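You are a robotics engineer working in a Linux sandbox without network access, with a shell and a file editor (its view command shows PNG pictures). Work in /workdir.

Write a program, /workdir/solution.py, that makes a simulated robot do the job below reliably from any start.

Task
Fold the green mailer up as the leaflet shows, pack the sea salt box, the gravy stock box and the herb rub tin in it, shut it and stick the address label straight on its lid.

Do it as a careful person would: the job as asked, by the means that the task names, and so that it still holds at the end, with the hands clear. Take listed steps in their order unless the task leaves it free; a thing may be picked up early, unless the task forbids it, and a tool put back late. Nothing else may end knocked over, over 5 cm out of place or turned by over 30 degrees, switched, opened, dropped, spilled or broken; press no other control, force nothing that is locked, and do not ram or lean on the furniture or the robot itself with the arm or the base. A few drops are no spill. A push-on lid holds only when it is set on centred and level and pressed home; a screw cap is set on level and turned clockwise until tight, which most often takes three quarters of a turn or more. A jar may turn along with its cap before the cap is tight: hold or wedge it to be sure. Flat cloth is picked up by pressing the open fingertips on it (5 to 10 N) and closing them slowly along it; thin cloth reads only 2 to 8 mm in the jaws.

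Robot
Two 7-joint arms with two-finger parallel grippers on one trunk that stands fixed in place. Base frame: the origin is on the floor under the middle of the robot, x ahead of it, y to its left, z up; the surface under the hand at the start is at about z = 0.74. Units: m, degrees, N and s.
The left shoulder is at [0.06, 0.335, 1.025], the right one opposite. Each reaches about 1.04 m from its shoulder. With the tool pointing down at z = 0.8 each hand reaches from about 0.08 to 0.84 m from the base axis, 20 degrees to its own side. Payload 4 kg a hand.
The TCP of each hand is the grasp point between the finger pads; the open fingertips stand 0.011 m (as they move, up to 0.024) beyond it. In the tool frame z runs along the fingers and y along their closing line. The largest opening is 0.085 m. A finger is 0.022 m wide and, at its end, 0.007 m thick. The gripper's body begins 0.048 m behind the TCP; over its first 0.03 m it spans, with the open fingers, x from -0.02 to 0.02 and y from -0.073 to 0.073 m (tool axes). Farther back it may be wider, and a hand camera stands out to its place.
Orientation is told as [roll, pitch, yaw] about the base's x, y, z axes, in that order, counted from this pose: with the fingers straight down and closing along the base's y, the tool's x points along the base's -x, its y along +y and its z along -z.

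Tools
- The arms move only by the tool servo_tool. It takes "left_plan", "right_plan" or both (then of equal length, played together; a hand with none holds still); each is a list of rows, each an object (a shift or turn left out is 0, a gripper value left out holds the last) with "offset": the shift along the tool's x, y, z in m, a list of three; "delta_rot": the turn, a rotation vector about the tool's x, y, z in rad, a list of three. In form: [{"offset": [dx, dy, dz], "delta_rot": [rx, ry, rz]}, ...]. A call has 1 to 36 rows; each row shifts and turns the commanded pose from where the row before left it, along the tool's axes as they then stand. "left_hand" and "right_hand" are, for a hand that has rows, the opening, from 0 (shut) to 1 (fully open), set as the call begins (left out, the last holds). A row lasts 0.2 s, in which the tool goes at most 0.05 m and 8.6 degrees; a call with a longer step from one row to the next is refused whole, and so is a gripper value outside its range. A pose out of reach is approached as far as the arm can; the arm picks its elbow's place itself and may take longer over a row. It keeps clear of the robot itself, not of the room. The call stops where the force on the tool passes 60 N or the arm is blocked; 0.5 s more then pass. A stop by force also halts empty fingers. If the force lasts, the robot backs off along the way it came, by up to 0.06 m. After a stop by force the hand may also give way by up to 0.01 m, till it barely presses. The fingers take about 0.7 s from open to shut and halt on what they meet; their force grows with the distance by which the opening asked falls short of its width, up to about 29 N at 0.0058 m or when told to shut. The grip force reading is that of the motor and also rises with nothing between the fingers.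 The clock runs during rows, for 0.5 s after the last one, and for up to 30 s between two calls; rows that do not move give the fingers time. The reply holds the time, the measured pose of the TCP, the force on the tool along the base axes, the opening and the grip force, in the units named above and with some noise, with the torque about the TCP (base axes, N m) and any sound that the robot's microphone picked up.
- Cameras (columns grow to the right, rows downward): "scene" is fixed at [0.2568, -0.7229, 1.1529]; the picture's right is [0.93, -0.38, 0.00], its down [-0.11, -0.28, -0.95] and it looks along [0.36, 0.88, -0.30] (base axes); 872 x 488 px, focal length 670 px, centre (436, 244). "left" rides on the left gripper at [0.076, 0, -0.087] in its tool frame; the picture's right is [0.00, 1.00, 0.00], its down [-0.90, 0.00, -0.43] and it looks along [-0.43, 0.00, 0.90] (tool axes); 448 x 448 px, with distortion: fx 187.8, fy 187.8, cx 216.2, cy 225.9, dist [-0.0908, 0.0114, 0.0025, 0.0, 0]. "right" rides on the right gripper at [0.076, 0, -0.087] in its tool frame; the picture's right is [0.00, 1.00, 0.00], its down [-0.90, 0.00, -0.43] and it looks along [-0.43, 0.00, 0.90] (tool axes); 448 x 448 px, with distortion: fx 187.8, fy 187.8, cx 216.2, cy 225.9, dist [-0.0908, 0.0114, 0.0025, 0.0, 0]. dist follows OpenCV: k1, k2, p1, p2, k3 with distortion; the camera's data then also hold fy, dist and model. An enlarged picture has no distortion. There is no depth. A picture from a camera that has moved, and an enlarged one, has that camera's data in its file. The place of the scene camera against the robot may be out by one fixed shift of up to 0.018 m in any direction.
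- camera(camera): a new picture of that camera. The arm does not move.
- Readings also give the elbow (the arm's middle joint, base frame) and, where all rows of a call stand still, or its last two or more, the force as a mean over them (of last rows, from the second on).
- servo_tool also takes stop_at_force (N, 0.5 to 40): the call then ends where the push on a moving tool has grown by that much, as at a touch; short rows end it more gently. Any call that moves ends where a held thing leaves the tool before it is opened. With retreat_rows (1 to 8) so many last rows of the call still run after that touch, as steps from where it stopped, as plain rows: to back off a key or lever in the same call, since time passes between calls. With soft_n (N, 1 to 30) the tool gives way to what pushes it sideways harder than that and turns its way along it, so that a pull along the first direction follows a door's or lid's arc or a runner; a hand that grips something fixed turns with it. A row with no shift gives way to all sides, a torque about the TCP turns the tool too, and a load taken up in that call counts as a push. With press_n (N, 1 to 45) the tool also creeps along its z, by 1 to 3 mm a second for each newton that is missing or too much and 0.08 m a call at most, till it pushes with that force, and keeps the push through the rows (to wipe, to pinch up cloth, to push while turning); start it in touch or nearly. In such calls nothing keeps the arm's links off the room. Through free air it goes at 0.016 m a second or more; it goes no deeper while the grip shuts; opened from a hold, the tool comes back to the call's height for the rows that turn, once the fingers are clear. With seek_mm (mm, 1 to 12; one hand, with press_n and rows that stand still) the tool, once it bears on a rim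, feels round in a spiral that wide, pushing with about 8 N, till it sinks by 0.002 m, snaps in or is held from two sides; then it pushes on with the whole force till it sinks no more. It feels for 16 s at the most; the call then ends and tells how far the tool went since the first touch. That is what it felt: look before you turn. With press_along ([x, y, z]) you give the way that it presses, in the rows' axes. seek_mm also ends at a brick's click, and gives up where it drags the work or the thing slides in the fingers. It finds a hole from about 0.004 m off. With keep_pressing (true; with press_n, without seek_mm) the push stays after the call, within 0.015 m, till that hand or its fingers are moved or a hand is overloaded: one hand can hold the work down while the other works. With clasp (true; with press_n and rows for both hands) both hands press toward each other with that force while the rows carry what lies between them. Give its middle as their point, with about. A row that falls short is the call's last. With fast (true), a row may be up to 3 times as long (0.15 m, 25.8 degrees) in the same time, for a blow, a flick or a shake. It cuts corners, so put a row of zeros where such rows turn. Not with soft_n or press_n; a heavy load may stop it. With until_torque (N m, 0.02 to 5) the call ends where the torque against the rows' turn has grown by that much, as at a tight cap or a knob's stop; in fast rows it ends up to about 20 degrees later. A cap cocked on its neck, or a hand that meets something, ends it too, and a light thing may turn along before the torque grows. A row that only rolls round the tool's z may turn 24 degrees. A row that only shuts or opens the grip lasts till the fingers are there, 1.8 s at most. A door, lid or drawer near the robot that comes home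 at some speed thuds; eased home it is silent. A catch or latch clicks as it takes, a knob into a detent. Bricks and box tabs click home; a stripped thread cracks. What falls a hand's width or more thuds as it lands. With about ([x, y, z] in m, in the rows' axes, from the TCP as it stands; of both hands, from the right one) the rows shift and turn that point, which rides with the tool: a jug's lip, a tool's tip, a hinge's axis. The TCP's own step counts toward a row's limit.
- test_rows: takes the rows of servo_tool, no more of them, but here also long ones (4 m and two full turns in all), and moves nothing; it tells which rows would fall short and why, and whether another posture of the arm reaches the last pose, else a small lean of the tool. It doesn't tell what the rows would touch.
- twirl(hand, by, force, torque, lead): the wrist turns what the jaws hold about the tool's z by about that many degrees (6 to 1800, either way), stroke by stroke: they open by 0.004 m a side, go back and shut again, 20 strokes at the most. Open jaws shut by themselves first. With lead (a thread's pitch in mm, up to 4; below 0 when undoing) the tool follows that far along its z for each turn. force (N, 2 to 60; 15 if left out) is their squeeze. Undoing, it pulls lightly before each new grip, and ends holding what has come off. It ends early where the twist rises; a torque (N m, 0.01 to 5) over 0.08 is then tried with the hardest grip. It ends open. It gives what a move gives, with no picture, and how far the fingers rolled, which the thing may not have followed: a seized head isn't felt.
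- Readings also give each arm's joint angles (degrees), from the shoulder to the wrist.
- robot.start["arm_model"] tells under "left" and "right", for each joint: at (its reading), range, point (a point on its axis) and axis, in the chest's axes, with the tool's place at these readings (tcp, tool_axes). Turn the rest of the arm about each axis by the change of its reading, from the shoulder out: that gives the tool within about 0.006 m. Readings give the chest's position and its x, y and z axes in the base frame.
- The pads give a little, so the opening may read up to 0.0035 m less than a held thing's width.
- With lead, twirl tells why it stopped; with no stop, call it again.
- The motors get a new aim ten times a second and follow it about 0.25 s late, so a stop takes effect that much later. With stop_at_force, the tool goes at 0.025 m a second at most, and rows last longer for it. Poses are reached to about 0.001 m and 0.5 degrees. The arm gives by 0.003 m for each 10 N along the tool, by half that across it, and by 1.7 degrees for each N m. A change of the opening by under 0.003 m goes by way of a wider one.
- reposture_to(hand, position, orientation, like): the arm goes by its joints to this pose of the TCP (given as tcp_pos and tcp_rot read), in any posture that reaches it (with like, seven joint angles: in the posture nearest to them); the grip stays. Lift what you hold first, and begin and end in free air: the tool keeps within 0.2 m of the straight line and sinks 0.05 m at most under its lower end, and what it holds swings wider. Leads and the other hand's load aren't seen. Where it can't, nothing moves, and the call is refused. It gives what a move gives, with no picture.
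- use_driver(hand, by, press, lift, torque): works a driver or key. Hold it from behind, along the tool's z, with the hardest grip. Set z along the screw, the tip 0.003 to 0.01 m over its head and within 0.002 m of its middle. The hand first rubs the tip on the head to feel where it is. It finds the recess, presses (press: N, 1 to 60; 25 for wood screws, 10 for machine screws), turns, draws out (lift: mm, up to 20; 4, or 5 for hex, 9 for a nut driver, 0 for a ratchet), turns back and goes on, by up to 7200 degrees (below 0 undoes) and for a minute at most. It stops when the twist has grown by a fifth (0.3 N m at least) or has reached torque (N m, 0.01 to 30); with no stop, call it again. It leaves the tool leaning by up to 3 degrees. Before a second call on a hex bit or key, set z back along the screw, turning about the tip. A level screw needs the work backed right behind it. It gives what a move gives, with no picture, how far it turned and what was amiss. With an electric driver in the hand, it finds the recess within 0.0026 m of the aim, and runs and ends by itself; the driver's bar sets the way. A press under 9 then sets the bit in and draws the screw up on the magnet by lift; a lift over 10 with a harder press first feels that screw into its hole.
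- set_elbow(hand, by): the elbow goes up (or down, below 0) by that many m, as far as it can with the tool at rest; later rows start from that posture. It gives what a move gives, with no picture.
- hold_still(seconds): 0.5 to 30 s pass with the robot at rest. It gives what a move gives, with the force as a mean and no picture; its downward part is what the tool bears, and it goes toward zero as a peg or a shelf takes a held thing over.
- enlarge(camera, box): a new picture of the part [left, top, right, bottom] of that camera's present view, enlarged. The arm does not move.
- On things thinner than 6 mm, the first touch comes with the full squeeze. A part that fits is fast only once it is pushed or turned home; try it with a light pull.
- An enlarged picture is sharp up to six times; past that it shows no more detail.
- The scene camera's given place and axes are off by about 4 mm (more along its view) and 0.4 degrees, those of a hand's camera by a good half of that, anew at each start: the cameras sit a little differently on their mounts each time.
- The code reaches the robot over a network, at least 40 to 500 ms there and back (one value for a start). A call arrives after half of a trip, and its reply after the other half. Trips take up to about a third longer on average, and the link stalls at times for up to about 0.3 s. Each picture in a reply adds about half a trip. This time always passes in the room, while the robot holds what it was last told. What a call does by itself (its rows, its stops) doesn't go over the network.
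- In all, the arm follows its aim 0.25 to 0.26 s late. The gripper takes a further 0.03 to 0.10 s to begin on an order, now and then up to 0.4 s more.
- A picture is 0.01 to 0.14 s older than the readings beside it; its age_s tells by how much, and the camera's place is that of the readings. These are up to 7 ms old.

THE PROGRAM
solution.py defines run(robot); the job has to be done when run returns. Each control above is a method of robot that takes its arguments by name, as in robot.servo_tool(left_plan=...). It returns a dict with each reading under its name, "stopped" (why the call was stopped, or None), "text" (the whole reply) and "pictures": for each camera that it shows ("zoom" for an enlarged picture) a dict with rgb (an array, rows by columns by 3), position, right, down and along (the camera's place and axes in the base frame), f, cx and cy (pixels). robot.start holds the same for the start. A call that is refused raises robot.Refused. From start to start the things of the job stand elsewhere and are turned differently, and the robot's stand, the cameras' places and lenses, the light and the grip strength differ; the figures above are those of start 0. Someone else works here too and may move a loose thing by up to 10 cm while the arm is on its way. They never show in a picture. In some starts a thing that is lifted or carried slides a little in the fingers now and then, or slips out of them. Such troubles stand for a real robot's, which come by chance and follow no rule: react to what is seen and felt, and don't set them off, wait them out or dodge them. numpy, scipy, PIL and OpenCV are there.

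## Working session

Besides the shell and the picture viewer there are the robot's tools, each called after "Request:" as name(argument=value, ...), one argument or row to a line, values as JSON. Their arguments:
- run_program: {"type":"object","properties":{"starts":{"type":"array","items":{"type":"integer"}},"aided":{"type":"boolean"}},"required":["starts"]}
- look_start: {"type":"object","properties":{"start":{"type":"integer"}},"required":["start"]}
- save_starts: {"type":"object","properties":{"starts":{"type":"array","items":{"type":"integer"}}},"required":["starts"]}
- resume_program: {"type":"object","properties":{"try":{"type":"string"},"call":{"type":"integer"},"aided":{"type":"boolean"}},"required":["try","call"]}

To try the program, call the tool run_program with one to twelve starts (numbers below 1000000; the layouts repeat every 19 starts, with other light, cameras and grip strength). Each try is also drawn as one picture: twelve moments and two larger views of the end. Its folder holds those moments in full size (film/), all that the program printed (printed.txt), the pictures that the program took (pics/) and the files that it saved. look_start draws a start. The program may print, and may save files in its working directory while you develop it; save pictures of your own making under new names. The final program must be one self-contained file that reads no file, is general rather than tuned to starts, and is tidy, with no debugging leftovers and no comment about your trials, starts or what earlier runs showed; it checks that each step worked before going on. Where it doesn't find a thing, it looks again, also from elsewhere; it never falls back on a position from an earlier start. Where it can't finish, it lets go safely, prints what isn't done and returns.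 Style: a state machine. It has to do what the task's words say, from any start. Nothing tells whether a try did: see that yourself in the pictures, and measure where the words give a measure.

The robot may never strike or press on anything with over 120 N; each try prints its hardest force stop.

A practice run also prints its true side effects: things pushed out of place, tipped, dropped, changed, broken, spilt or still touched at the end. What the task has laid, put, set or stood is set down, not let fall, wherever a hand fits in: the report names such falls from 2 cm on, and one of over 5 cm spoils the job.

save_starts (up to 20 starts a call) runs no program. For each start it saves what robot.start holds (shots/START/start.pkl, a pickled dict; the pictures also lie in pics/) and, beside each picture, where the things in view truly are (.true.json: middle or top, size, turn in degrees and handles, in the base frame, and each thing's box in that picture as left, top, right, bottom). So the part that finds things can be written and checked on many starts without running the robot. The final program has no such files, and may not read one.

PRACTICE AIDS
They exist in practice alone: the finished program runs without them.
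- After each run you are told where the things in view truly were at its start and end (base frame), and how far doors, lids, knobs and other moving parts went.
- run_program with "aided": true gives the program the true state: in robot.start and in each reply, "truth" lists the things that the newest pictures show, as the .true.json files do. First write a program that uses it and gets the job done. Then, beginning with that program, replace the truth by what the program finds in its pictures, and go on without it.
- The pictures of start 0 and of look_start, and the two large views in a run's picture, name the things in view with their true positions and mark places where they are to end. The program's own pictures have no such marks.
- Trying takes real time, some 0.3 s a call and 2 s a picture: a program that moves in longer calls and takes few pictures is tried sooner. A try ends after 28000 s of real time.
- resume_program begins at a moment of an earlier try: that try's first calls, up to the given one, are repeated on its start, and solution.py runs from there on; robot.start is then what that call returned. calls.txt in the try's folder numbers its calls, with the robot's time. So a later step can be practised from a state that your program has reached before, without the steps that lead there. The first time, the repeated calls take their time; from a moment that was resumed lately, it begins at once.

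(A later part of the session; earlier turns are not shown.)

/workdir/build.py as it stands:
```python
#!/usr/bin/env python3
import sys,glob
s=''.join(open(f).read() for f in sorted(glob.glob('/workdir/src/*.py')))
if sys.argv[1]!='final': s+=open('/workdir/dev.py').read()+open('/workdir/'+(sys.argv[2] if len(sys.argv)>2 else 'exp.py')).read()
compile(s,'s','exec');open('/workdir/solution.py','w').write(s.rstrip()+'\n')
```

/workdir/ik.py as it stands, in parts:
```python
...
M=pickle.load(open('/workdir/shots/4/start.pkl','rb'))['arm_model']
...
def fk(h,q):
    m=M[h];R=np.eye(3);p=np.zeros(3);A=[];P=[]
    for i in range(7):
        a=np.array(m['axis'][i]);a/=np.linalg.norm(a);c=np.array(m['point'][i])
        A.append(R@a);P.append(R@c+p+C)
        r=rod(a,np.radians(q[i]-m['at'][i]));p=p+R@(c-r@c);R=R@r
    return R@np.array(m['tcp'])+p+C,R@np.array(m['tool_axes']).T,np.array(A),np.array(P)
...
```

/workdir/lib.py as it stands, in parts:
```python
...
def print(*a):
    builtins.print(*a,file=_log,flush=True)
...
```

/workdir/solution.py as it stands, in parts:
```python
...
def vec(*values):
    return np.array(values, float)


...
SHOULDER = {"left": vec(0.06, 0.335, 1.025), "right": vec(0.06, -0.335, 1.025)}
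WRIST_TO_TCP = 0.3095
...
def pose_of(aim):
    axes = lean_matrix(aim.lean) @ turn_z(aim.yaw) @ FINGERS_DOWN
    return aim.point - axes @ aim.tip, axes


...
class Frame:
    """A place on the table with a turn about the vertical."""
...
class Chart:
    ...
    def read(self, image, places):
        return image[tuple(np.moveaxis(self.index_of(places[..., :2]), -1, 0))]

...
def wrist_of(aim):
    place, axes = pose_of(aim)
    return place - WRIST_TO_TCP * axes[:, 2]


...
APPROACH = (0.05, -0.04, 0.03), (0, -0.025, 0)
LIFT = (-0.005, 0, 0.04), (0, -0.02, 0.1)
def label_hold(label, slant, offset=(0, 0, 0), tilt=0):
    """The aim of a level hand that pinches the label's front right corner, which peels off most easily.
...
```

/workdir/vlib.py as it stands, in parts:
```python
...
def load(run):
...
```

```bash
cd /workdir && awk '/== raise the/,0' runs/065_start6/log.txt | cut -c1-210 | tail -75
```

```text
== raise the left side #134 t238 real628
   back #136 l[-116,55,149] F[0,1,0] o0
  loc #140 s0.75 n1 e[0,0],0.2 moved[0,0] B93/92
   pushed 0.0040 #143 l[-264,-10,0] F[-3,0,4] o25 r[51,-59,47] F[1,-1,14] o3
   pushed 0.0059 #144 l[-263,-10,0] F[-6,1,5] o25 r[51,-59,47] F[0,-1,14] o3
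   handed #145 l[-258,-14,7] F[-5,1,0] o25 r[51,-59,47] F[2,-1,14] o4
   raised #146 l[-89,-14,131] F[-1,0,0] o25
   creased #147 l[-66,-14,58] F[6,1,9] o25
   released #148 l[-228,-12,126] F[0,0,1] o28
  loc #151 s0.75 n1 e[1,1],-0.1 moved[1,0] lo50/? lt52/51 li23/23
== lock the left side #151 t271 real749
   up #154 l[-82,-5,78] F[-1,1,-1] o55
   0.056 #155 l[-77,-4,66] F[0,0,1] o55
   0.05 #156 l[-80,-4,55] F[0,0,1] o45
   0.044 #157 l[-84,-4,44] F[1,0,2] o35
   0.028 #158 l[-89,-3,27] F[0,-1,2] o27
   squeezed #159 l[-90,-3,28] F[3,0,3] o21
TROUBLE the inner wall did not roll in
   at #160 l[-90,-3,28] F[3,0,3] o21 [69,53,57,100,-54,58,-172] r[51,-59,47] F[-1,-2,12] o3 [28,33,-8,113,7,34,-129] box[0,-1,1] y0 t0 B=90 F=90 L~-4 lbe=90 lfe=90 rbe=86 rfe=85 lo=89 lt=87 li=80
  loc #172 s0.70 n1 e[1,1],0.1 moved[0,-1] lo51/90! lt77/77 li74/102!
== lock the left side #172 t307 real838
  loc #179 s0.68 n1 e[0,0],0.1 moved[1,-1] lo57/90!
   holding #182 l[-242,-19,108] F[0,-1,0] o27 r[51,-59,45] F[3,-3,15] o3
  loc #185 s0.71 n1 e[1,1],-0.0 moved[0,-1] li69/101!
   up #187 l[-80,-2,77] F[0,-1,0] o55
   0.056 #188 l[-77,-4,66] F[-1,0,0] o55
   0.05 #189 l[-80,-4,53] F[0,-1,0] o45
   0.044 #190 l[-85,-3,43] F[0,1,0] o35
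   0.028 #191 l[-90,-4,27] F[0,-1,0] o26
   >> 192 heard: click, click
   squeezed #192 l[-94,-4,27] F[0,1,0] o10
   rock0 #193 l[-94,-4,27] F[4,0,0] o10
   done #195 l[-96,-5,101] F[1,0,1] o30
  loc #199 s0.70 n1 e[0,0],0.2 moved[1,0]
== raise the right side #199 t344 real902
  loc #206 s0.69 n1 e[0,1],-0.6 moved[0,0]
   holding #209 l[-51,-59,47] F[-2,0,10] o3 r[240,-20,109] F[0,0,0] o33
  loc #212 s0.68 n1 e[1,1],0.2 moved[2,0]
   pushed 0.0040 #215 l[-52,-60,47] F[-2,1,9] o3 r[263,-12,0] F[7,1,0] o25
   handed #216 l[-52,-60,47] F[-3,0,9] o3 r[258,-15,11] F[2,0,0] o26
   raised #217 r[86,-15,133] F[2,0,2] o25
   creased #218 r[66,-14,56] F[-4,1,6] o25
   released #219 r[228,-14,126] F[0,0,0] o28
  loc #222 s0.61 n2 e[1,1],-0.7 moved[0,0] ro51/? rt54/51 ri18/23
== lock the right side #222 t394 real978
   up #225 r[80,-5,77] F[0,0,1] o55
   0.056 #226 r[76,-4,65] F[1,0,0] o55
   0.05 #227 r[78,-5,54] F[0,0,1] o46
   0.044 #228 r[84,-5,44] F[0,0,2] o34
   0.028 #229 r[88,-4,29] F[0,0,2] o26
   squeezed #230 r[91,-5,29] F[-2,-1,4] o22
TROUBLE the inner wall did not roll in
   at #231 l[-51,-61,46] F[-1,0,8] o3 [71,44,42,102,-38,49,-103] r[91,-5,29] F[-2,-1,4] o22 [-6,49,-50,106,50,49,112] box[1,-1,1] y1 t0 B~90 F=90 L~-4 lbe~90 lfe=90 rbe=90 rfe=90 lo=90 lt=81 li=98 ro=89 rt=90 r
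  loc #243 s0.66 n1 e[1,1],0.6 moved[1,-2] ro50/50 rt18/55! ri76/38!
== lock the right side #243 t429 real1041
  loc #249 s0.69 n1 e[1,0],0.2 moved[1,-1] rt12/55! ri81/38!
   holding #252 l[-52,-60,45] F[-4,-2,11] o3 r[240,-17,112] F[0,-1,0] o41
  loc #255 s0.67 n1 e[1,1],-0.0 moved[1,-1] rt6/55! ri82/38!
   up #257 r[82,-4,79] F[3,1,3] o58
   0.056 #258 r[82,-3,67] F[10,1,5] o61
   0.05 #259 r[88,-2,56] F[15,2,6] o53
   0.044 #260 r[94,-2,49] F[16,2,9] o55
   0.028 #261 r[94,-2,33] F[10,1,4] o60
   squeezed #262 r[95,-2,32] F[4,2,4] o59
TROUBLE the inner wall did not roll in
   at #263 l[-53,-60,45] F[-6,-3,14] o3 [71,44,42,102,-38,49,-103] r[95,-2,32] F[4,2,4] o59 [-2,45,-41,107,42,44,120] box[-2,0,2] y1 t0 B~90 F=90 L~-4 lbe~90 lfe~90 rbe=93 rfe=93 lo=90 lt=81 li=98 ro=90 rt=97 r
  loc #275 s0.68 n1 e[0,2],-0.4 moved[0,0] ro50/51 rt20/56! ri76/38!
```

```bash
cd /workdir && grep -hE 'squeezed|rock' runs/064_*/log.txt runs/065_*/log.txt | awk '{ if ($1=="squeezed") printf "\n%s %s %s %s:", $1,$3,$4,$5; else printf " %s %s",$1,$5 }' | cut -c1-170; echo; awk '/== lock the/,0' runs/065_start3/log.txt | cut -c1-250 | tail -40
```

```text
squeezed l[-95,-2,31] F[-2,-1,8] o9: rock0 o9 rock-9 o13
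squeezed r[96,-4,30] F[2,-4,9] o9: rock0 o9 rock-9 o13
squeezed l[-91,-4,29] F[3,-2,5] o20: rock0 o20 rock-9 o23 rock10 o14 rock-10 o14
squeezed r[91,-4,29] F[-1,-1,5] o18: rock0 o16 rock-9 o14
squeezed l[-92,-3,31] F[-2,-1,6] o16: rock0 o9 rock-9 o14
squeezed r[96,-5,29] F[2,-1,7] o9: rock0 o9 rock-9 o14
squeezed l[-95,-2,29] F[-2,1,6] o9: rock0 o9 rock-9 o14
squeezed r[90,-3,30] F[-3,1,2] o20: rock0 o20 rock-9 o23 rock10 o14 rock-10 o15
squeezed l[-91,-3,32] F[4,0,5] o20: rock0 o19 rock-9 o20 rock10 o15 rock-10 o13
squeezed r[95,-5,28] F[3,0,6] o9: rock0 o9 rock-9 o13
squeezed l[-89,-4,30] F[5,0,5] o19: rock0 o19 rock-9 o19 rock10 o16 rock-10 o14
squeezed r[91,-3,28] F[-1,0,4] o20: rock0 o20 rock-9 o24 rock10 o14 rock-10 o16
squeezed l[-92,-3,32] F[2,-1,8] o16: rock0 o9 rock-9 o13
squeezed r[96,-5,27] F[2,-2,6] o9: rock0 o9 rock-9 o13
squeezed l[-95,-4,31] F[-4,-2,8] o9: rock0 o9 rock-9 o13
squeezed r[91,-4,30] F[1,0,5] o21: rock0 o21 rock-9 o24 rock10 o14 rock-10 o15
squeezed l[-95,-3,32] F[-1,-1,6] o9: rock0 o9 rock-9 o13
squeezed r[95,-4,29] F[3,-4,7] o9: rock0 o9 rock-9 o13
squeezed l[-95,-4,30] F[-4,-1,7] o9: rock0 o9 rock-9 o13
squeezed r[92,-4,28] F[2,0,7] o17: rock0 o9 rock-9 o14
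squeezed l[-95,-5,30] F[-2,-1,8] o9: rock0 o9 rock-9 o13
squeezed r[95,-2,29] F[3,-1,8] o9: rock0 o9 rock-9 o13
squeezed l[-91,-4,30] F[3,-1,2] o19: rock0 o19
squeezed l[-95,-5,25] F[-2,0,0] o10: rock0 o10 rock-9 o11 rock10 o13
squeezed l[-91,-4,30] F[-1,-2,6] o16: rock0 o9 rock-9 o13
squeezed r[90,-3,31] F[-3,-2,6] o20: rock0 o20 rock-9 o23 rock10 o14 rock-10 o15
squeezed l[-90,-3,28] F[3,0,3] o21:
squeezed l[-94,-4,27] F[0,1,0] o10: rock0 o10
squeezed r[91,-5,29] F[-2,-1,4] o22:
squeezed r[95,-2,32] F[4,2,4] o59:
squeezed l[-92,-5,30] F[2,-1,7] o17: rock0 o15 rock-9 o14
squeezed r[90,-4,31] F[-1,-1,5] o19: rock0 o18 rock-9 o20 rock10 o14 rock-10 o15
squeezed l[-91,-5,31] F[3,-1,3] o20: rock0 o19 rock-9 o20 rock10 o15 rock-10 o13
squeezed r[91,-3,31] F[2,0,7] o20: rock0 o20 rock-9 o23 rock10 o14 rock-10 o15

== lock the left side #180 t322 real832
   up #183 l[-83,-5,80] F[-1,-1,0] o55
   0.056 #184 l[-77,-5,67] F[-1,-1,0] o55
   0.05 #185 l[-81,-3,56] F[0,1,1] o46
   0.044 #186 l[-84,-4,45] F[1,-1,1] o36
   0.028 #187 l[-88,-4,29] F[2,0,2] o26
   squeezed #188 l[-91,-4,30] F[3,-1,2] o19
   rock0 #189 l[-91,-4,30] F[0,0,2] o19
   >> 190 left hand out of reach, approached as far as the arm can: row 2 (row 2: the arm would meet the other arm; short by 0.002 m and 4.0 degrees)
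TROUBLE the left hand could not reach its aim
   at #191 l[-91,-3,31] F[-4,0,6] o19 [58,46,53,112,-46,48,-161] r[48,-59,45] F[-1,0,9] o3 [55,40,11,96,-10,44,-127] box[0,0,2] y-0 t0 B=89 F=90 lbe=93 lfe=93 rbe=88 rfe=89 lo=90 lt=76 li=94
   >> 194 right hand out of reach, approached as far as the arm can: row 3 (row 3: the arm would meet the other arm; short by 0.007 m and 0.0 degrees)
== lock the left side #194 t347 real881
  loc #205 s0.60 n8 e[0,0],-0.1 moved[5,-1] lo92/? lt40/76! li57/?
   holding #208 l[-243,-23,115] F[1,0,1] o14 r[52,-58,44] F[3,-1,12] o3
  loc #211 s0.60 n1 e[0,0],-0.2 moved[-1,1]
   up #213 l[-79,-6,75] F[1,0,0] o55
   0.056 #214 l[-77,-6,64] F[-1,0,1] o55
   0.05 #215 l[-80,-6,51] F[0,-1,0] o45
   0.044 #216 l[-85,-6,42] F[0,0,0] o35
   >> 217 heard: click, click
   0.028 #217 l[-89,-6,25] F[0,0,0] o26
   squeezed #218 l[-95,-5,25] F[-2,0,0] o10
   rock0 #219 l[-95,-5,25] F[3,-1,1] o10
   >> 220 left hand out of reach, approached as far as the arm can: row 2 (row 2: the arm would meet the other arm; short by 0.002 m and 4.0 degrees)
   rock-9 #220 l[-96,-4,26] F[-1,-1,2] o11
   rock10 #221 l[-97,-6,25] F[4,1,-5] o13
   >> 222 left hand out of reach, approached as far as the arm can: row 3 (row 3: the arm would meet the other arm; short by 0.003 m and 7.0 degrees)
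TROUBLE the left hand could not reach its aim
   at #223 l[-97,-5,27] F[-5,1,3] o11 [54,43,44,111,-37,43,-170] r[51,-58,45] F[1,-1,12] o3 [70,44,37,98,-34,49,-107] box[-1,1,3] y0 t1 B=89 F=90 lbe~90 lfe=90 rbe=88 rfe=89 lo=90 lt=81 li=99
  loc #235 s0.63 n1 e[0,1],0.1 moved[2,1] lo91/90 lt46/81! li65/98!
```

```bash
cd /workdir && grep -E '^   at ' runs/065_start6/log.txt | cut -c150-400; ls runs/065_start6/pics | grep -i zoom; cat tr.py; cat mont.py
```

```text
 lbe=90 lfe=90 rbe=86 rfe=85 lo=89 lt=87 li=80
4 lbe~90 lfe=90 rbe=90 rfe=90 lo=90 lt=81 li=98 ro=89 rt=90 ri=75
4 lbe~90 lfe~90 rbe=93 rfe=93 lo=90 lt=81 li=98 ro=90 rt=97 ri=64
187_zoom.json
187_zoom.png
261_zoom.json
261_zoom.png
293_zoom.json
293_zoom.png
import sys,json
SH={'back wall':'B','front wall':'F','lid':'L','tuck flap':'T','left front ear':'lfe','right front ear':'rfe','left wall top':'lt','left inner wall':'li','right wall top':'rt','right inner wall':'ri','left lid wing':'lw','right lid wing':'rw'}
last=None
for l in open(f'runs/{sys.argv[1]}/truth.jsonl'):
    n,tag,t=json.loads(l)
    if not int(sys.argv[2])<=n<=int(sys.argv[3]): continue
    T={x['name'].replace('green mailer ',''):x for x in t}
    s=' '.join(f"{v}{T[k]['now']:.0f}" for k,v in SH.items() if k in T and v in sys.argv[4:])
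    if s and s!=last: print(n,tag[:12],s)
    last=s or last
import sys
from PIL import Image, ImageDraw
def mont(files,out,cols=2,scale=1.0,label=True):
    ims=[Image.open(f).convert('RGB') for f in files]
    ims=[i.resize((int(i.width*scale),int(i.height*scale)),Image.LANCZOS) for i in ims]
    w=max(i.width for i in ims);h=max(i.height for i in ims)
    rows=(len(ims)+cols-1)//cols
    W=Image.new('RGB',(w*cols,h*rows))
    for k,i in enumerate(ims):
        if label: ImageDraw.Draw(i).text((4,4),files[k].split('/')[-1],fill=(255,255,0))
        W.paste(i,((k%cols)*w,(k//cols)*h))
    W.save(out)
if __name__=='__main__':
    mont(sys.argv[4:],sys.argv[1],int(sys.argv[2]),float(sys.argv[3]))
```

```bash
cd /workdir && python3 mont.py m0.png 2 0.7 runs/065_start6/pics/261_zoom.png runs/065_start6/pics/293_zoom.png
```

```text
(no output)
```

View /workdir/m0.png

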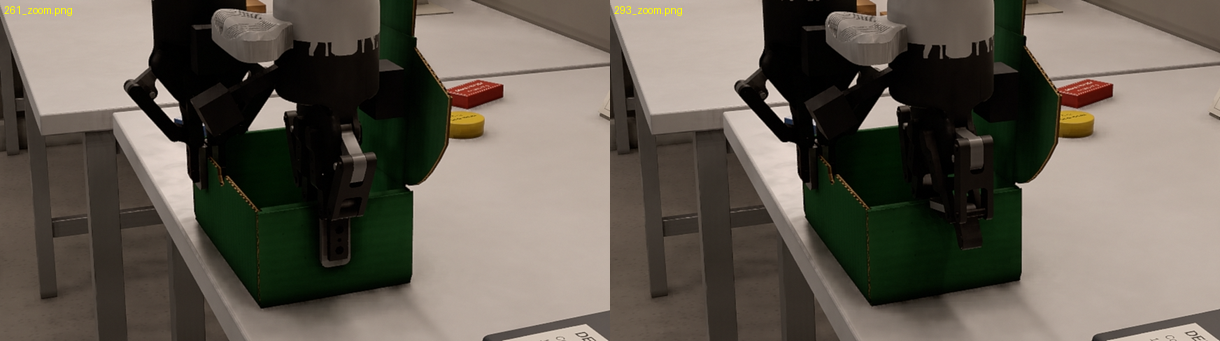

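```bash
cd /workdir && grep -hE -B2 -A2 'TROUBLE' runs/065_start9/log.txt runs/065_start10/log.txt | cut -c1-330 | head -50; cat runs/065_start10/printed.txt | tail; cat ik.py | head -40
```

```text
   tuck taken #332 l[-62,79,221] F[0,0,0] o3 r[87,-31,76] F[-2,-1,9] o0
   rolled #333 l[-62,33,175] F[1,-1,4] o3 r[87,-31,76] F[-1,-1,9] o0
TROUBLE it found no way there; nothing moved
   at #339 l[-62,36,207] F[-1,0,8] o3 [-27,60,-19,111,-71,78,40] r[223,29,310] F[0,0,0] o0 [-44,52,-102,87,36,82,131] box[2,0,1] y0 t0 B=87 F=90 L=3 T=56 lbe=90 lfe~90 rbe~90 rfe~90 lo=90 lt=80 li=100 ro~90 rt~81 ri~98
  loc #347 s0.73 n1 e[0,2],-0.2 moved[2,0] L1/-1 T58/59 lw-2/-1 rw0/-0
--
  saw addre #400 ('[499,-379,816]', -67, 'box', '[425,63]') ('e', '[0,0]', np.float64(0.0)) False
   >> 401 right hand out of reach, approached as far as the arm can: row 12 (row 12: joint 6 at its end (1 is at the shoulder); short by 0.008 m and 7.0 degrees)
TROUBLE the right hand could not reach its aim
   at #402 l[219,24,208] F[-1,0,0] o85 [37,36,-6,81,-27,46,-115] r[534,9,137] F[0,0,1] o16 [-62,87,-51,47,-6,117,34] box[-1,0,1] y-0 t0 B~91 F=89 L=91 T~88 lbe~90 lfe~90 rbe~90 rfe~90 lo=90 lt=82 li~97 ro=90 rt=86 ri=93 lw~89 rw~89
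   >> 405 right hand out of reach, approached as far as the arm can: row 1 (row 1: joint 6 at its end (1 is at the shoulder); short by 0.007 m and 1.0 degrees)
== peel the label #405 t738 real1498
   >> 406 right hand out of reach, approached as far as the arm can: row 2 (row 2: joint 6 at its end (1 is at the shoulder); short by 0.021 m and 1.0 degrees)
TROUBLE the right hand could not reach its aim
   at #407 l[219,24,213] F[1,0,0] o85 [38,36,-5,81,-27,46,-116] r[543,12,180] F[0,1,0] o34 [-65,86,-62,48,-2,118,26] box[-1,0,1] y-0 t0 B=91 F=89 L=91 T=88 lbe~90 lfe~90 rbe~90 rfe~90 lo=90 lt=82 li=97 ro=90 rt=86 ri=93 lw~89 rw~89
   >> 410 right hand out of reach, approached as far as the arm can: row 1 (row 1: joint 6 at its end (1 is at the shoulder); short by 0.009 m and 1.0 degrees)
Could not peel the label: the right hand could not reach its aim.
While letting go: the right hand could not reach its aim.
Could not peel the label: the right hand could not reach its aim.
While letting go: the right hand could not reach its aim.
Not done: peel the label; lay the label on the lid; press the label down.
import numpy as np,pickle
from scipy.spatial.transform import Rotation as Ro
M=pickle.load(open('/workdir/shots/4/start.pkl','rb'))['arm_model']
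C=np.array([0,0,1.025])
def rod(a,t):
    K=np.array([[0,-a[2],a[1]],[a[2],0,-a[0]],[-a[1],a[0],0]]);return np.eye(3)+np.sin(t)*K+(1-np.cos(t))*K@K
def fk(h,q):
    m=M[h];R=np.eye(3);p=np.zeros(3);A=[];P=[]
    for i in range(7):
        a=np.array(m['axis'][i]);a/=np.linalg.norm(a);c=np.array(m['point'][i])
        A.append(R@a);P.append(R@c+p+C)
        r=rod(a,np.radians(q[i]-m['at'][i]));p=p+R@(c-r@c);R=R@r
    return R@np.array(m['tcp'])+p+C,R@np.array(m['tool_axes']).T,np.array(A),np.array(P)
def ik(h,q,place,axes,it=12):
    q=np.array(q,float);lim=np.array(M[h]['range'])
    for k in range(it):
        p,R,A,P=fk(h,q);e=np.r_[place-p,.3*Ro.from_matrix(axes@R.T).as_rotvec()]
        J=np.vstack([np.cross(A,p-P).T,.3*A.T]);Ji=J.T@np.linalg.inv(J@J.T+1e-4*np.eye(6))
        g=np.zeros(7);g[:3]=np.cross(A[:3],P[3]-P[:3])[:,2]
        dq=Ji@e+(np.eye(7)-Ji@J)@g*(.5 if k<it-3 else 0)
        q=np.clip(q+np.degrees(dq)*min(1,.3/max(np.abs(dq).max(),1e-9)),lim[:,0],lim[:,1])
    p,R,_,_=fk(h,q);return q,np.linalg.norm(place-p),np.degrees(Ro.from_matrix(axes@R.T).magnitude())
```

```bash
cd /workdir && cat jstat.py; python3 jstat.py '065_*' | cut -c1-200
```

```text
import sys,glob,json,re,collections,numpy as np
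from ik import M,fk
print(M['left']['range'],M['right']['range'])
S=collections.OrderedDict()
for f in sorted(sum((glob.glob(f'runs/{p}/joints.txt') for p in sys.argv[1:]),[])):
    for l in open(f):
        p=l.split();tag=' '.join(p[6:]);S.setdefault(tag,[]).append(json.loads(p[2])+[float(p[3])*100]+json.loads(p[4])+[float(p[5])*100])
for t,v in S.items():
    v=np.array(v).astype(int);r=lambda k:f'{v[:,k].min():4d}..{v[:,k].max():<4d}'
    print(f'{t[:22]:22s} L J4 {v[:,3].max()} J5{r(4)} J6{r(5)} J7{r(6)} e{v[:,7].min()} | R J4 {v[:,11].max()} J5{r(12)} J6{r(13)} J7{r(14)} e{v[:,15].min()}')
[[-175.0, 175.0], [-126.0, 126.0], [-175.0, 175.0], [2.0, 145.0], [-175.0, 175.0], [-117.0, 117.0], [-175.0, 175.0]] [[-175.0, 175.0], [-126.0, 126.0], [-175.0, 175.0], [2.0, 145.0], [-175.0, 175.0], 
find the things        L J4 102 J5 -33..-5   J6  39..91   J7-158..14   e123 | R J4 97 J5 -16..25   J6  71..91   J7 -14..145  e136
slide the blank to the L J4 129 J5 -77..-5   J6  22..118  J7-176..13   e111 | R J4 111 J5 -16..31   J6  30..91   J7 -18..154  e114
crease the back wall   L J4 131 J5 -78..-5   J6  17..90   J7-109..13   e133 | R J4 119 J5 -39..6    J6  33..90   J7 -40..119  e113
crease the front wall  L J4 131 J5 -69..-55  J6  20..39   J7 -71..-42  e132 | R J4 145 J5 -32..126  J6 -31..66   J7 -22..152  e121
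stand the front wall u L J4 131 J5 -73..-44  J6  35..52   J7 -83..-14  e131 | R J4 145 J5 -25..159  J6 -55..82   J7 -10..154  e122
stand the back wall up L J4 131 J5 -72..-54  J6  35..51   J7 -34..-14  e132 | R J4 115 J5 -44..159  J6 -85..82   J7-176..147  e118
fold the right ears in L J4 131 J5 -72..-54  J6  35..51   J7 -34..-14  e131 | R J4 143 J5  19..159  J6 -69..82   J7   7..165  e97
fold the left ears in  L J4 145 J5-118..-26  J6  42..93   J7-167..-57  e118 | R J4 130 J5 -20..175  J6 -80..80   J7-138..151  e104
raise the left side    L J4 133 J5-147..-8   J6 -58..107  J7-111..65   e121 | R J4 117 J5 -21..10   J6  34..50   J7-137..-116 e132
lock the left side     L J4 131 J5-166..-9   J6 -83..89   J7-176..-10  e124 | R J4 119 J5 -34..70   J6  34..103  J7-162..138  e117
raise the right side   L J4 129 J5 -46..-13  J6  32..61   J7-154..-94  e132 | R J4 130 J5 -77..56   J6  20..67   J7-137..146  e129
lock the right side    L J4 124 J5 -45..-18  J6  32..61   J7-156..-81  e132 | R J4 127 J5   9..61   J6  11..74   J7  95..175  e111
pack the sea salt box  L J4 130 J5 -87..-13  J6  23..117  J7-176..26   e102 | R J4 122 J5  17..55   J6  41..75   J7 100..147  e129
pack the herb rub tin  L J4 134 J5 -89..-35  J6  38..97   J7-175..-12  e105 | R J4 122 J5  17..55   J6  41..68   J7 100..147  e129
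pack the gravy stock b L J4 139 J5 -80..-19  J6  35..96   J7-174..12   e110 | R J4 122 J5  14..55   J6  41..68   J7 100..149  e130
fold the lid's flaps   L J4 130 J5 -93..-13  J6  42..107  J7-156..116  e114 | R J4 129 J5-114..63   J6  16..98   J7  38..155  e119
shut the lid           L J4 127 J5 -52..-24  J6  29..80   J7 113..142  e104 | R J4 130 J5-100..18   J6  27..106  J7-160..140  e113
bring the mailer withi L J4 121 J5 -46..10   J6  33..89   J7-132..118  e126 | R J4 115 J5 -11..23   J6  37..94   J7-119..58   e128
peel the label         L J4 113 J5 -32..8    J6  41..91   J7-144..-10  e125 | R J4 115 J5 -66..12   J6  19..118  J7 -42..142  e92
lay the label on the l L J4 116 J5 -51..-4   J6  28..72   J7-144..30   e124 | R J4 143 J5-158..16   J6-117..103  J7  -1..131  e97
press the label down   L J4 111 J5 -14..14   J6  40..96   J7 -52..1    e126 | R J4 143 J5-145..19   J6-117..83   J7 -38..125  e107
```

```bash
cd /workdir && ./build.py final && cat > /tmp/t9.py <<'E'
import json,glob,pickle
exec(open('/workdir/solution.py').read())
from ik import fk,M
q=M['right']['at'];p,R,A,P=fk('right',q);print(np.linalg.norm(P[3]-SHOULDER['right']),np.linalg.norm(P[3]-(p-WRIST_TO_TCP*R[:,2])))
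def bend(hand,aim):
    w=wrist_of(aim);line=w-SHOULDER[hand];d=np.linalg.norm(line);line/=d
    up=vec(0,0,1)-line[2]*line;up/=np.linalg.norm(up)
    along=(d*d+.32**2-.42**2)/(2*d);fore=along*line-np.sqrt(max(.32**2-along**2,0))*up
    return np.degrees(np.arccos(fore@pose_of(aim)[1][:,2]/np.linalg.norm(fore))),d
for s in range(19):
    T={}
    for f in glob.glob(f'/workdir/shots/{s}/pics/*.true.json')+glob.glob(f'/workdir/shots/{s}/*.true.json'):
        t=json.load(open(f));t=t if isinstance(t,list) else t.get('things',t)
        for x in t: T[x['name']]=x
    l=T.get('address label')
    if not l: print(s,'none');continue
    L=Frame(*l['centre'],l['yaw']);o=f"{s:2d} {np.round(L.origin[:2],3)} {L.yaw:5.0f} "
    for sl in (40,50,60,70,80):
        b=np.array([bend('right',label_hold(L,sl,off)) for off in ((0,0,0),*APPROACH,*LIFT)]);o+=f" {sl}:{b[:,0].max():4.0f}/{b[:,1].max():.2f}"
    j=[json.loads(x.split()[4])[5] for f in glob.glob(f'/workdir/runs/06[45]_start{s}/joints.txt') for x in open(f) if 'peel' in x]
    print(o,j and max(j))
E
PYTHONPATH=. python3 /tmp/t9.py
```

```text
Traceback (most recent call last):
  File "/tmp/t9.py", line 2, in <module>
    exec(open('/workdir/solution.py').read())
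    ~~~~^^^^^^^^^^^^^^^^^^^^^^^^^^^^^^^^^^^^^
  File "<string>", line 11, in <module>
ModuleNotFoundError: No module named 'cv2'
```

```bash
cd /workdir && echo $PYTHONPATH; sed -i 's#^from ik import#import sys;sys.path.insert(0,"/workdir")\nfrom ik import#' /tmp/t9.py; python3 /tmp/t9.py
```

```text
0.4206956500844761 0.31447037524686244
 0 [ 0.693 -0.25 ]   -96  40:  99/0.40 50:  92/0.45 60:  90/0.50 70:  93/0.55 80:  98/0.60 88
 1 [ 0.599 -0.37 ]   -56  40: 110/0.66 50: 120/0.70 60: 134/0.74 70: 140/0.78 80: 146/0.81 103
 2 [ 0.637 -0.264]   -84  40:  91/0.43 50:  91/0.48 60:  95/0.53 70: 100/0.58 80: 107/0.63 96
 3 [ 0.587 -0.286]   -96  40:  98/0.34 50:  92/0.38 60:  90/0.43 70:  93/0.49 80:  97/0.54 []
 4 [ 0.627 -0.317]  -104  40: 105/0.34 50:  95/0.38 60:  90/0.43 70:  91/0.48 80:  95/0.54 81
 5 [ 0.494 -0.283]   -63  40:  95/0.49 50: 100/0.53 60: 107/0.57 70: 114/0.61 80: 121/0.65 108
 6 [ 0.479 -0.437]   -88  40:  92/0.46 50:  97/0.50 60: 103/0.54 70: 109/0.58 80: 116/0.62 []
 7 [ 0.526 -0.335]   -71  40:  95/0.49 50: 100/0.54 60: 107/0.58 70: 114/0.62 80: 122/0.66 []
 8 [ 0.745 -0.177]   -54  40:  98/0.67 50: 108/0.73 60: 117/0.78 70: 125/0.83 80: 132/0.87 87
 9 [ 0.471 -0.339]  -102  40:  87/0.29 50:  84/0.33 60:  85/0.37 70:  89/0.42 80:  93/0.46 87
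10 [ 0.499 -0.379]   -67  40: 101/0.54 50: 107/0.58 60: 115/0.62 70: 122/0.66 80: 131/0.69 118
11 [ 0.649 -0.319]  -121  40: 132/0.30 50: 117/0.32 60: 103/0.36 70:  94/0.41 80:  90/0.45 81
12 [ 0.571 -0.269]   -95  40:  99/0.33 50:  92/0.37 60:  90/0.42 70:  92/0.47 80:  96/0.52 []
13 [ 0.596 -0.207]   -67  40:  91/0.47 50:  96/0.53 60: 102/0.58 70: 109/0.62 80: 117/0.67 117
14 [ 0.58  -0.266]   -85  40:  92/0.38 50:  90/0.43 60:  93/0.48 70:  98/0.53 80: 104/0.58 []
15 [ 0.647 -0.315]  -107  40: 109/0.34 50:  98/0.38 60:  92/0.43 70:  91/0.48 80:  94/0.53 []
16 [ 0.551 -0.327]  -123  40: 156/0.24 50: 121/0.26 60: 102/0.30 70:  93/0.34 80:  89/0.39 []
17 [ 0.591 -0.462]   -80  40:  99/0.57 50: 106/0.62 60: 114/0.66 70: 124/0.71 80: 138/0.74 104
18 [ 0.554 -0.369]   -98  40:  92/0.36 50:  89/0.41 60:  91/0.46 70:  96/0.51 80: 102/0.55 97
```

```bash
cd /workdir && for r in runs/064_* runs/065_*; do echo -n "$r "; grep -E 'peel|lay the|press the' $r/joints.txt | awk '{print $5,$6}' | uniq | awk 'NR==1||NR==2||NR==3||NR==7||NR==8||NR==9||NR==12{printf "%s ",$1}'; echo; done | cut -c1-260; grep -E 'peel|lay the' runs/065_start0/joints.txt | awk '{print $1,$5,$6,$7}' | head -0
```

```text
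runs/064_start1 [36,23,22,77,-9,81,-14] [9,33,28,89,-17,63,13] [-50,86,-15,56,-51,103,52] [27,48,-6,137,-171,79,112] [28,57,-5,136,-171,87,113] [28,64,-5,134,-170,91,114] [7,32,-26,144,-173,49,118] 
runs/064_start13 [26,23,6,76,-2,81,-21] [13,31,4,89,-2,60,4] [-33,88,-21,55,-43,103,49] [-32,96,-22,29,-44,117,37] [-33,89,-23,37,-45,115,36] [-31,18,-40,117,15,49,133] [-36,90,-31,54,-35,100,44] 
runs/064_start17 
runs/064_start18 [18,24,-6,76,3,81,-25] [-4,25,1,100,-1,56,-9] [-60,81,-22,81,-43,87,62] [-60,22,-49,116,21,51,150] [-60,22,-49,116,21,51,149] [-64,17,-52,110,15,60,155] [-67,84,-26,71,-35,94,55] 
runs/064_start5 [30,23,13,76,-5,81,-18] [12,19,12,109,-5,53,20] [-44,85,-22,64,-30,107,56] [-45,74,-24,71,-33,108,51] [-45,74,-24,70,-33,108,51] [-11,48,-38,132,-118,41,102] [-5,63,-29,130,-122,49,117] 
runs/064_start9 [25,23,4,76,-1,81,-21] [10,16,12,114,-4,50,-17] [-70,78,-18,105,-44,76,79] [-46,21,-44,103,16,63,146] [-27,23,-24,104,11,55,67] [-72,79,-21,105,-43,73,77] [-46,26,-45,108,23,55,140] 
runs/065_start0 [30,23,12,76,-5,82,-18] [17,43,17,67,-12,72,-16] [-40,82,-21,75,-62,81,60] [-22,22,-26,109,12,52,140] [-22,22,-26,109,12,52,140] [-24,18,-28,104,9,60,142] [-41,85,-26,69,-58,80,55] 
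runs/065_start10 [18,23,-7,76,3,81,-24] [-12,20,-2,108,1,52,24] [-62,87,-51,47,-6,117,34] 
runs/065_start11 [18,24,-6,76,2,81,-24] [8,37,6,77,-4,66,-42] [-80,106,-63,108,-30,24,57] [-80,96,-71,114,-36,19,51] [-51,75,-74,134,-38,0,42] [-50,83,-69,133,-33,-2,46] [-50,90,-68,133,-35,-8,52] 
runs/065_start17 [18,24,-6,75,2,81,-24] [-16,32,2,88,-1,61,3] [-60,89,-23,51,-42,104,47] [-29,50,-35,134,-116,46,110] [-26,58,-31,133,-118,49,119] [-27,59,-31,131,-114,48,117] [-31,63,-27,132,-109,50,119] 
runs/065_start18 [15,24,-12,76,5,81,-26] [-7,25,-4,100,2,55,-11] [-62,83,-26,81,-39,86,60] [-64,71,-29,87,-43,87,54] [-41,54,-49,134,-81,31,83] [-39,63,-45,134,-88,29,99] [-38,69,-42,132,-87,28,103] 
runs/065_start2 [22,24,-1,75,1,82,-23] [7,35,0,82,0,64,-6] [-42,88,-28,60,-42,94,48] [-43,77,-31,66,-44,94,42] [-30,52,-47,138,-102,33,99] [-26,61,-40,137,-106,35,111] [-25,67,-36,136,-106,36,117] 
runs/065_start3 
runs/065_start4 [30,23,11,77,-4,81,-18] [15,34,19,85,-12,63,-18] [-52,79,-19,92,-62,77,74] [-54,66,-22,97,-64,79,66] [-20,47,-34,132,-101,44,92] [-18,56,-30,132,-105,45,104] [-18,62,-28,129,-101,45,107] 
runs/065_start6 
runs/065_start7 
runs/065_start8 [30,33,-4,60,2,87,56] [17,53,19,47,-15,82,-16] [-31,88,-22,55,-64,83,48] [8,89,-75,134,-7,-101,2] [8,94,-69,131,1,-100,1] [7,94,-68,132,1,-99,1] [7,97,-63,130,6,-98,-1] 
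runs/065_start9 [24,23,2,76,-1,82,-22] [9,15,11,115,-4,51,-17] [-70,78,-18,105,-45,76,79] [-30,50,-42,133,-96,37,92] [-27,59,-37,134,-103,38,107] [-28,59,-38,132,-97,37,102] [-27,65,-35,130,-98,38,108] 
```

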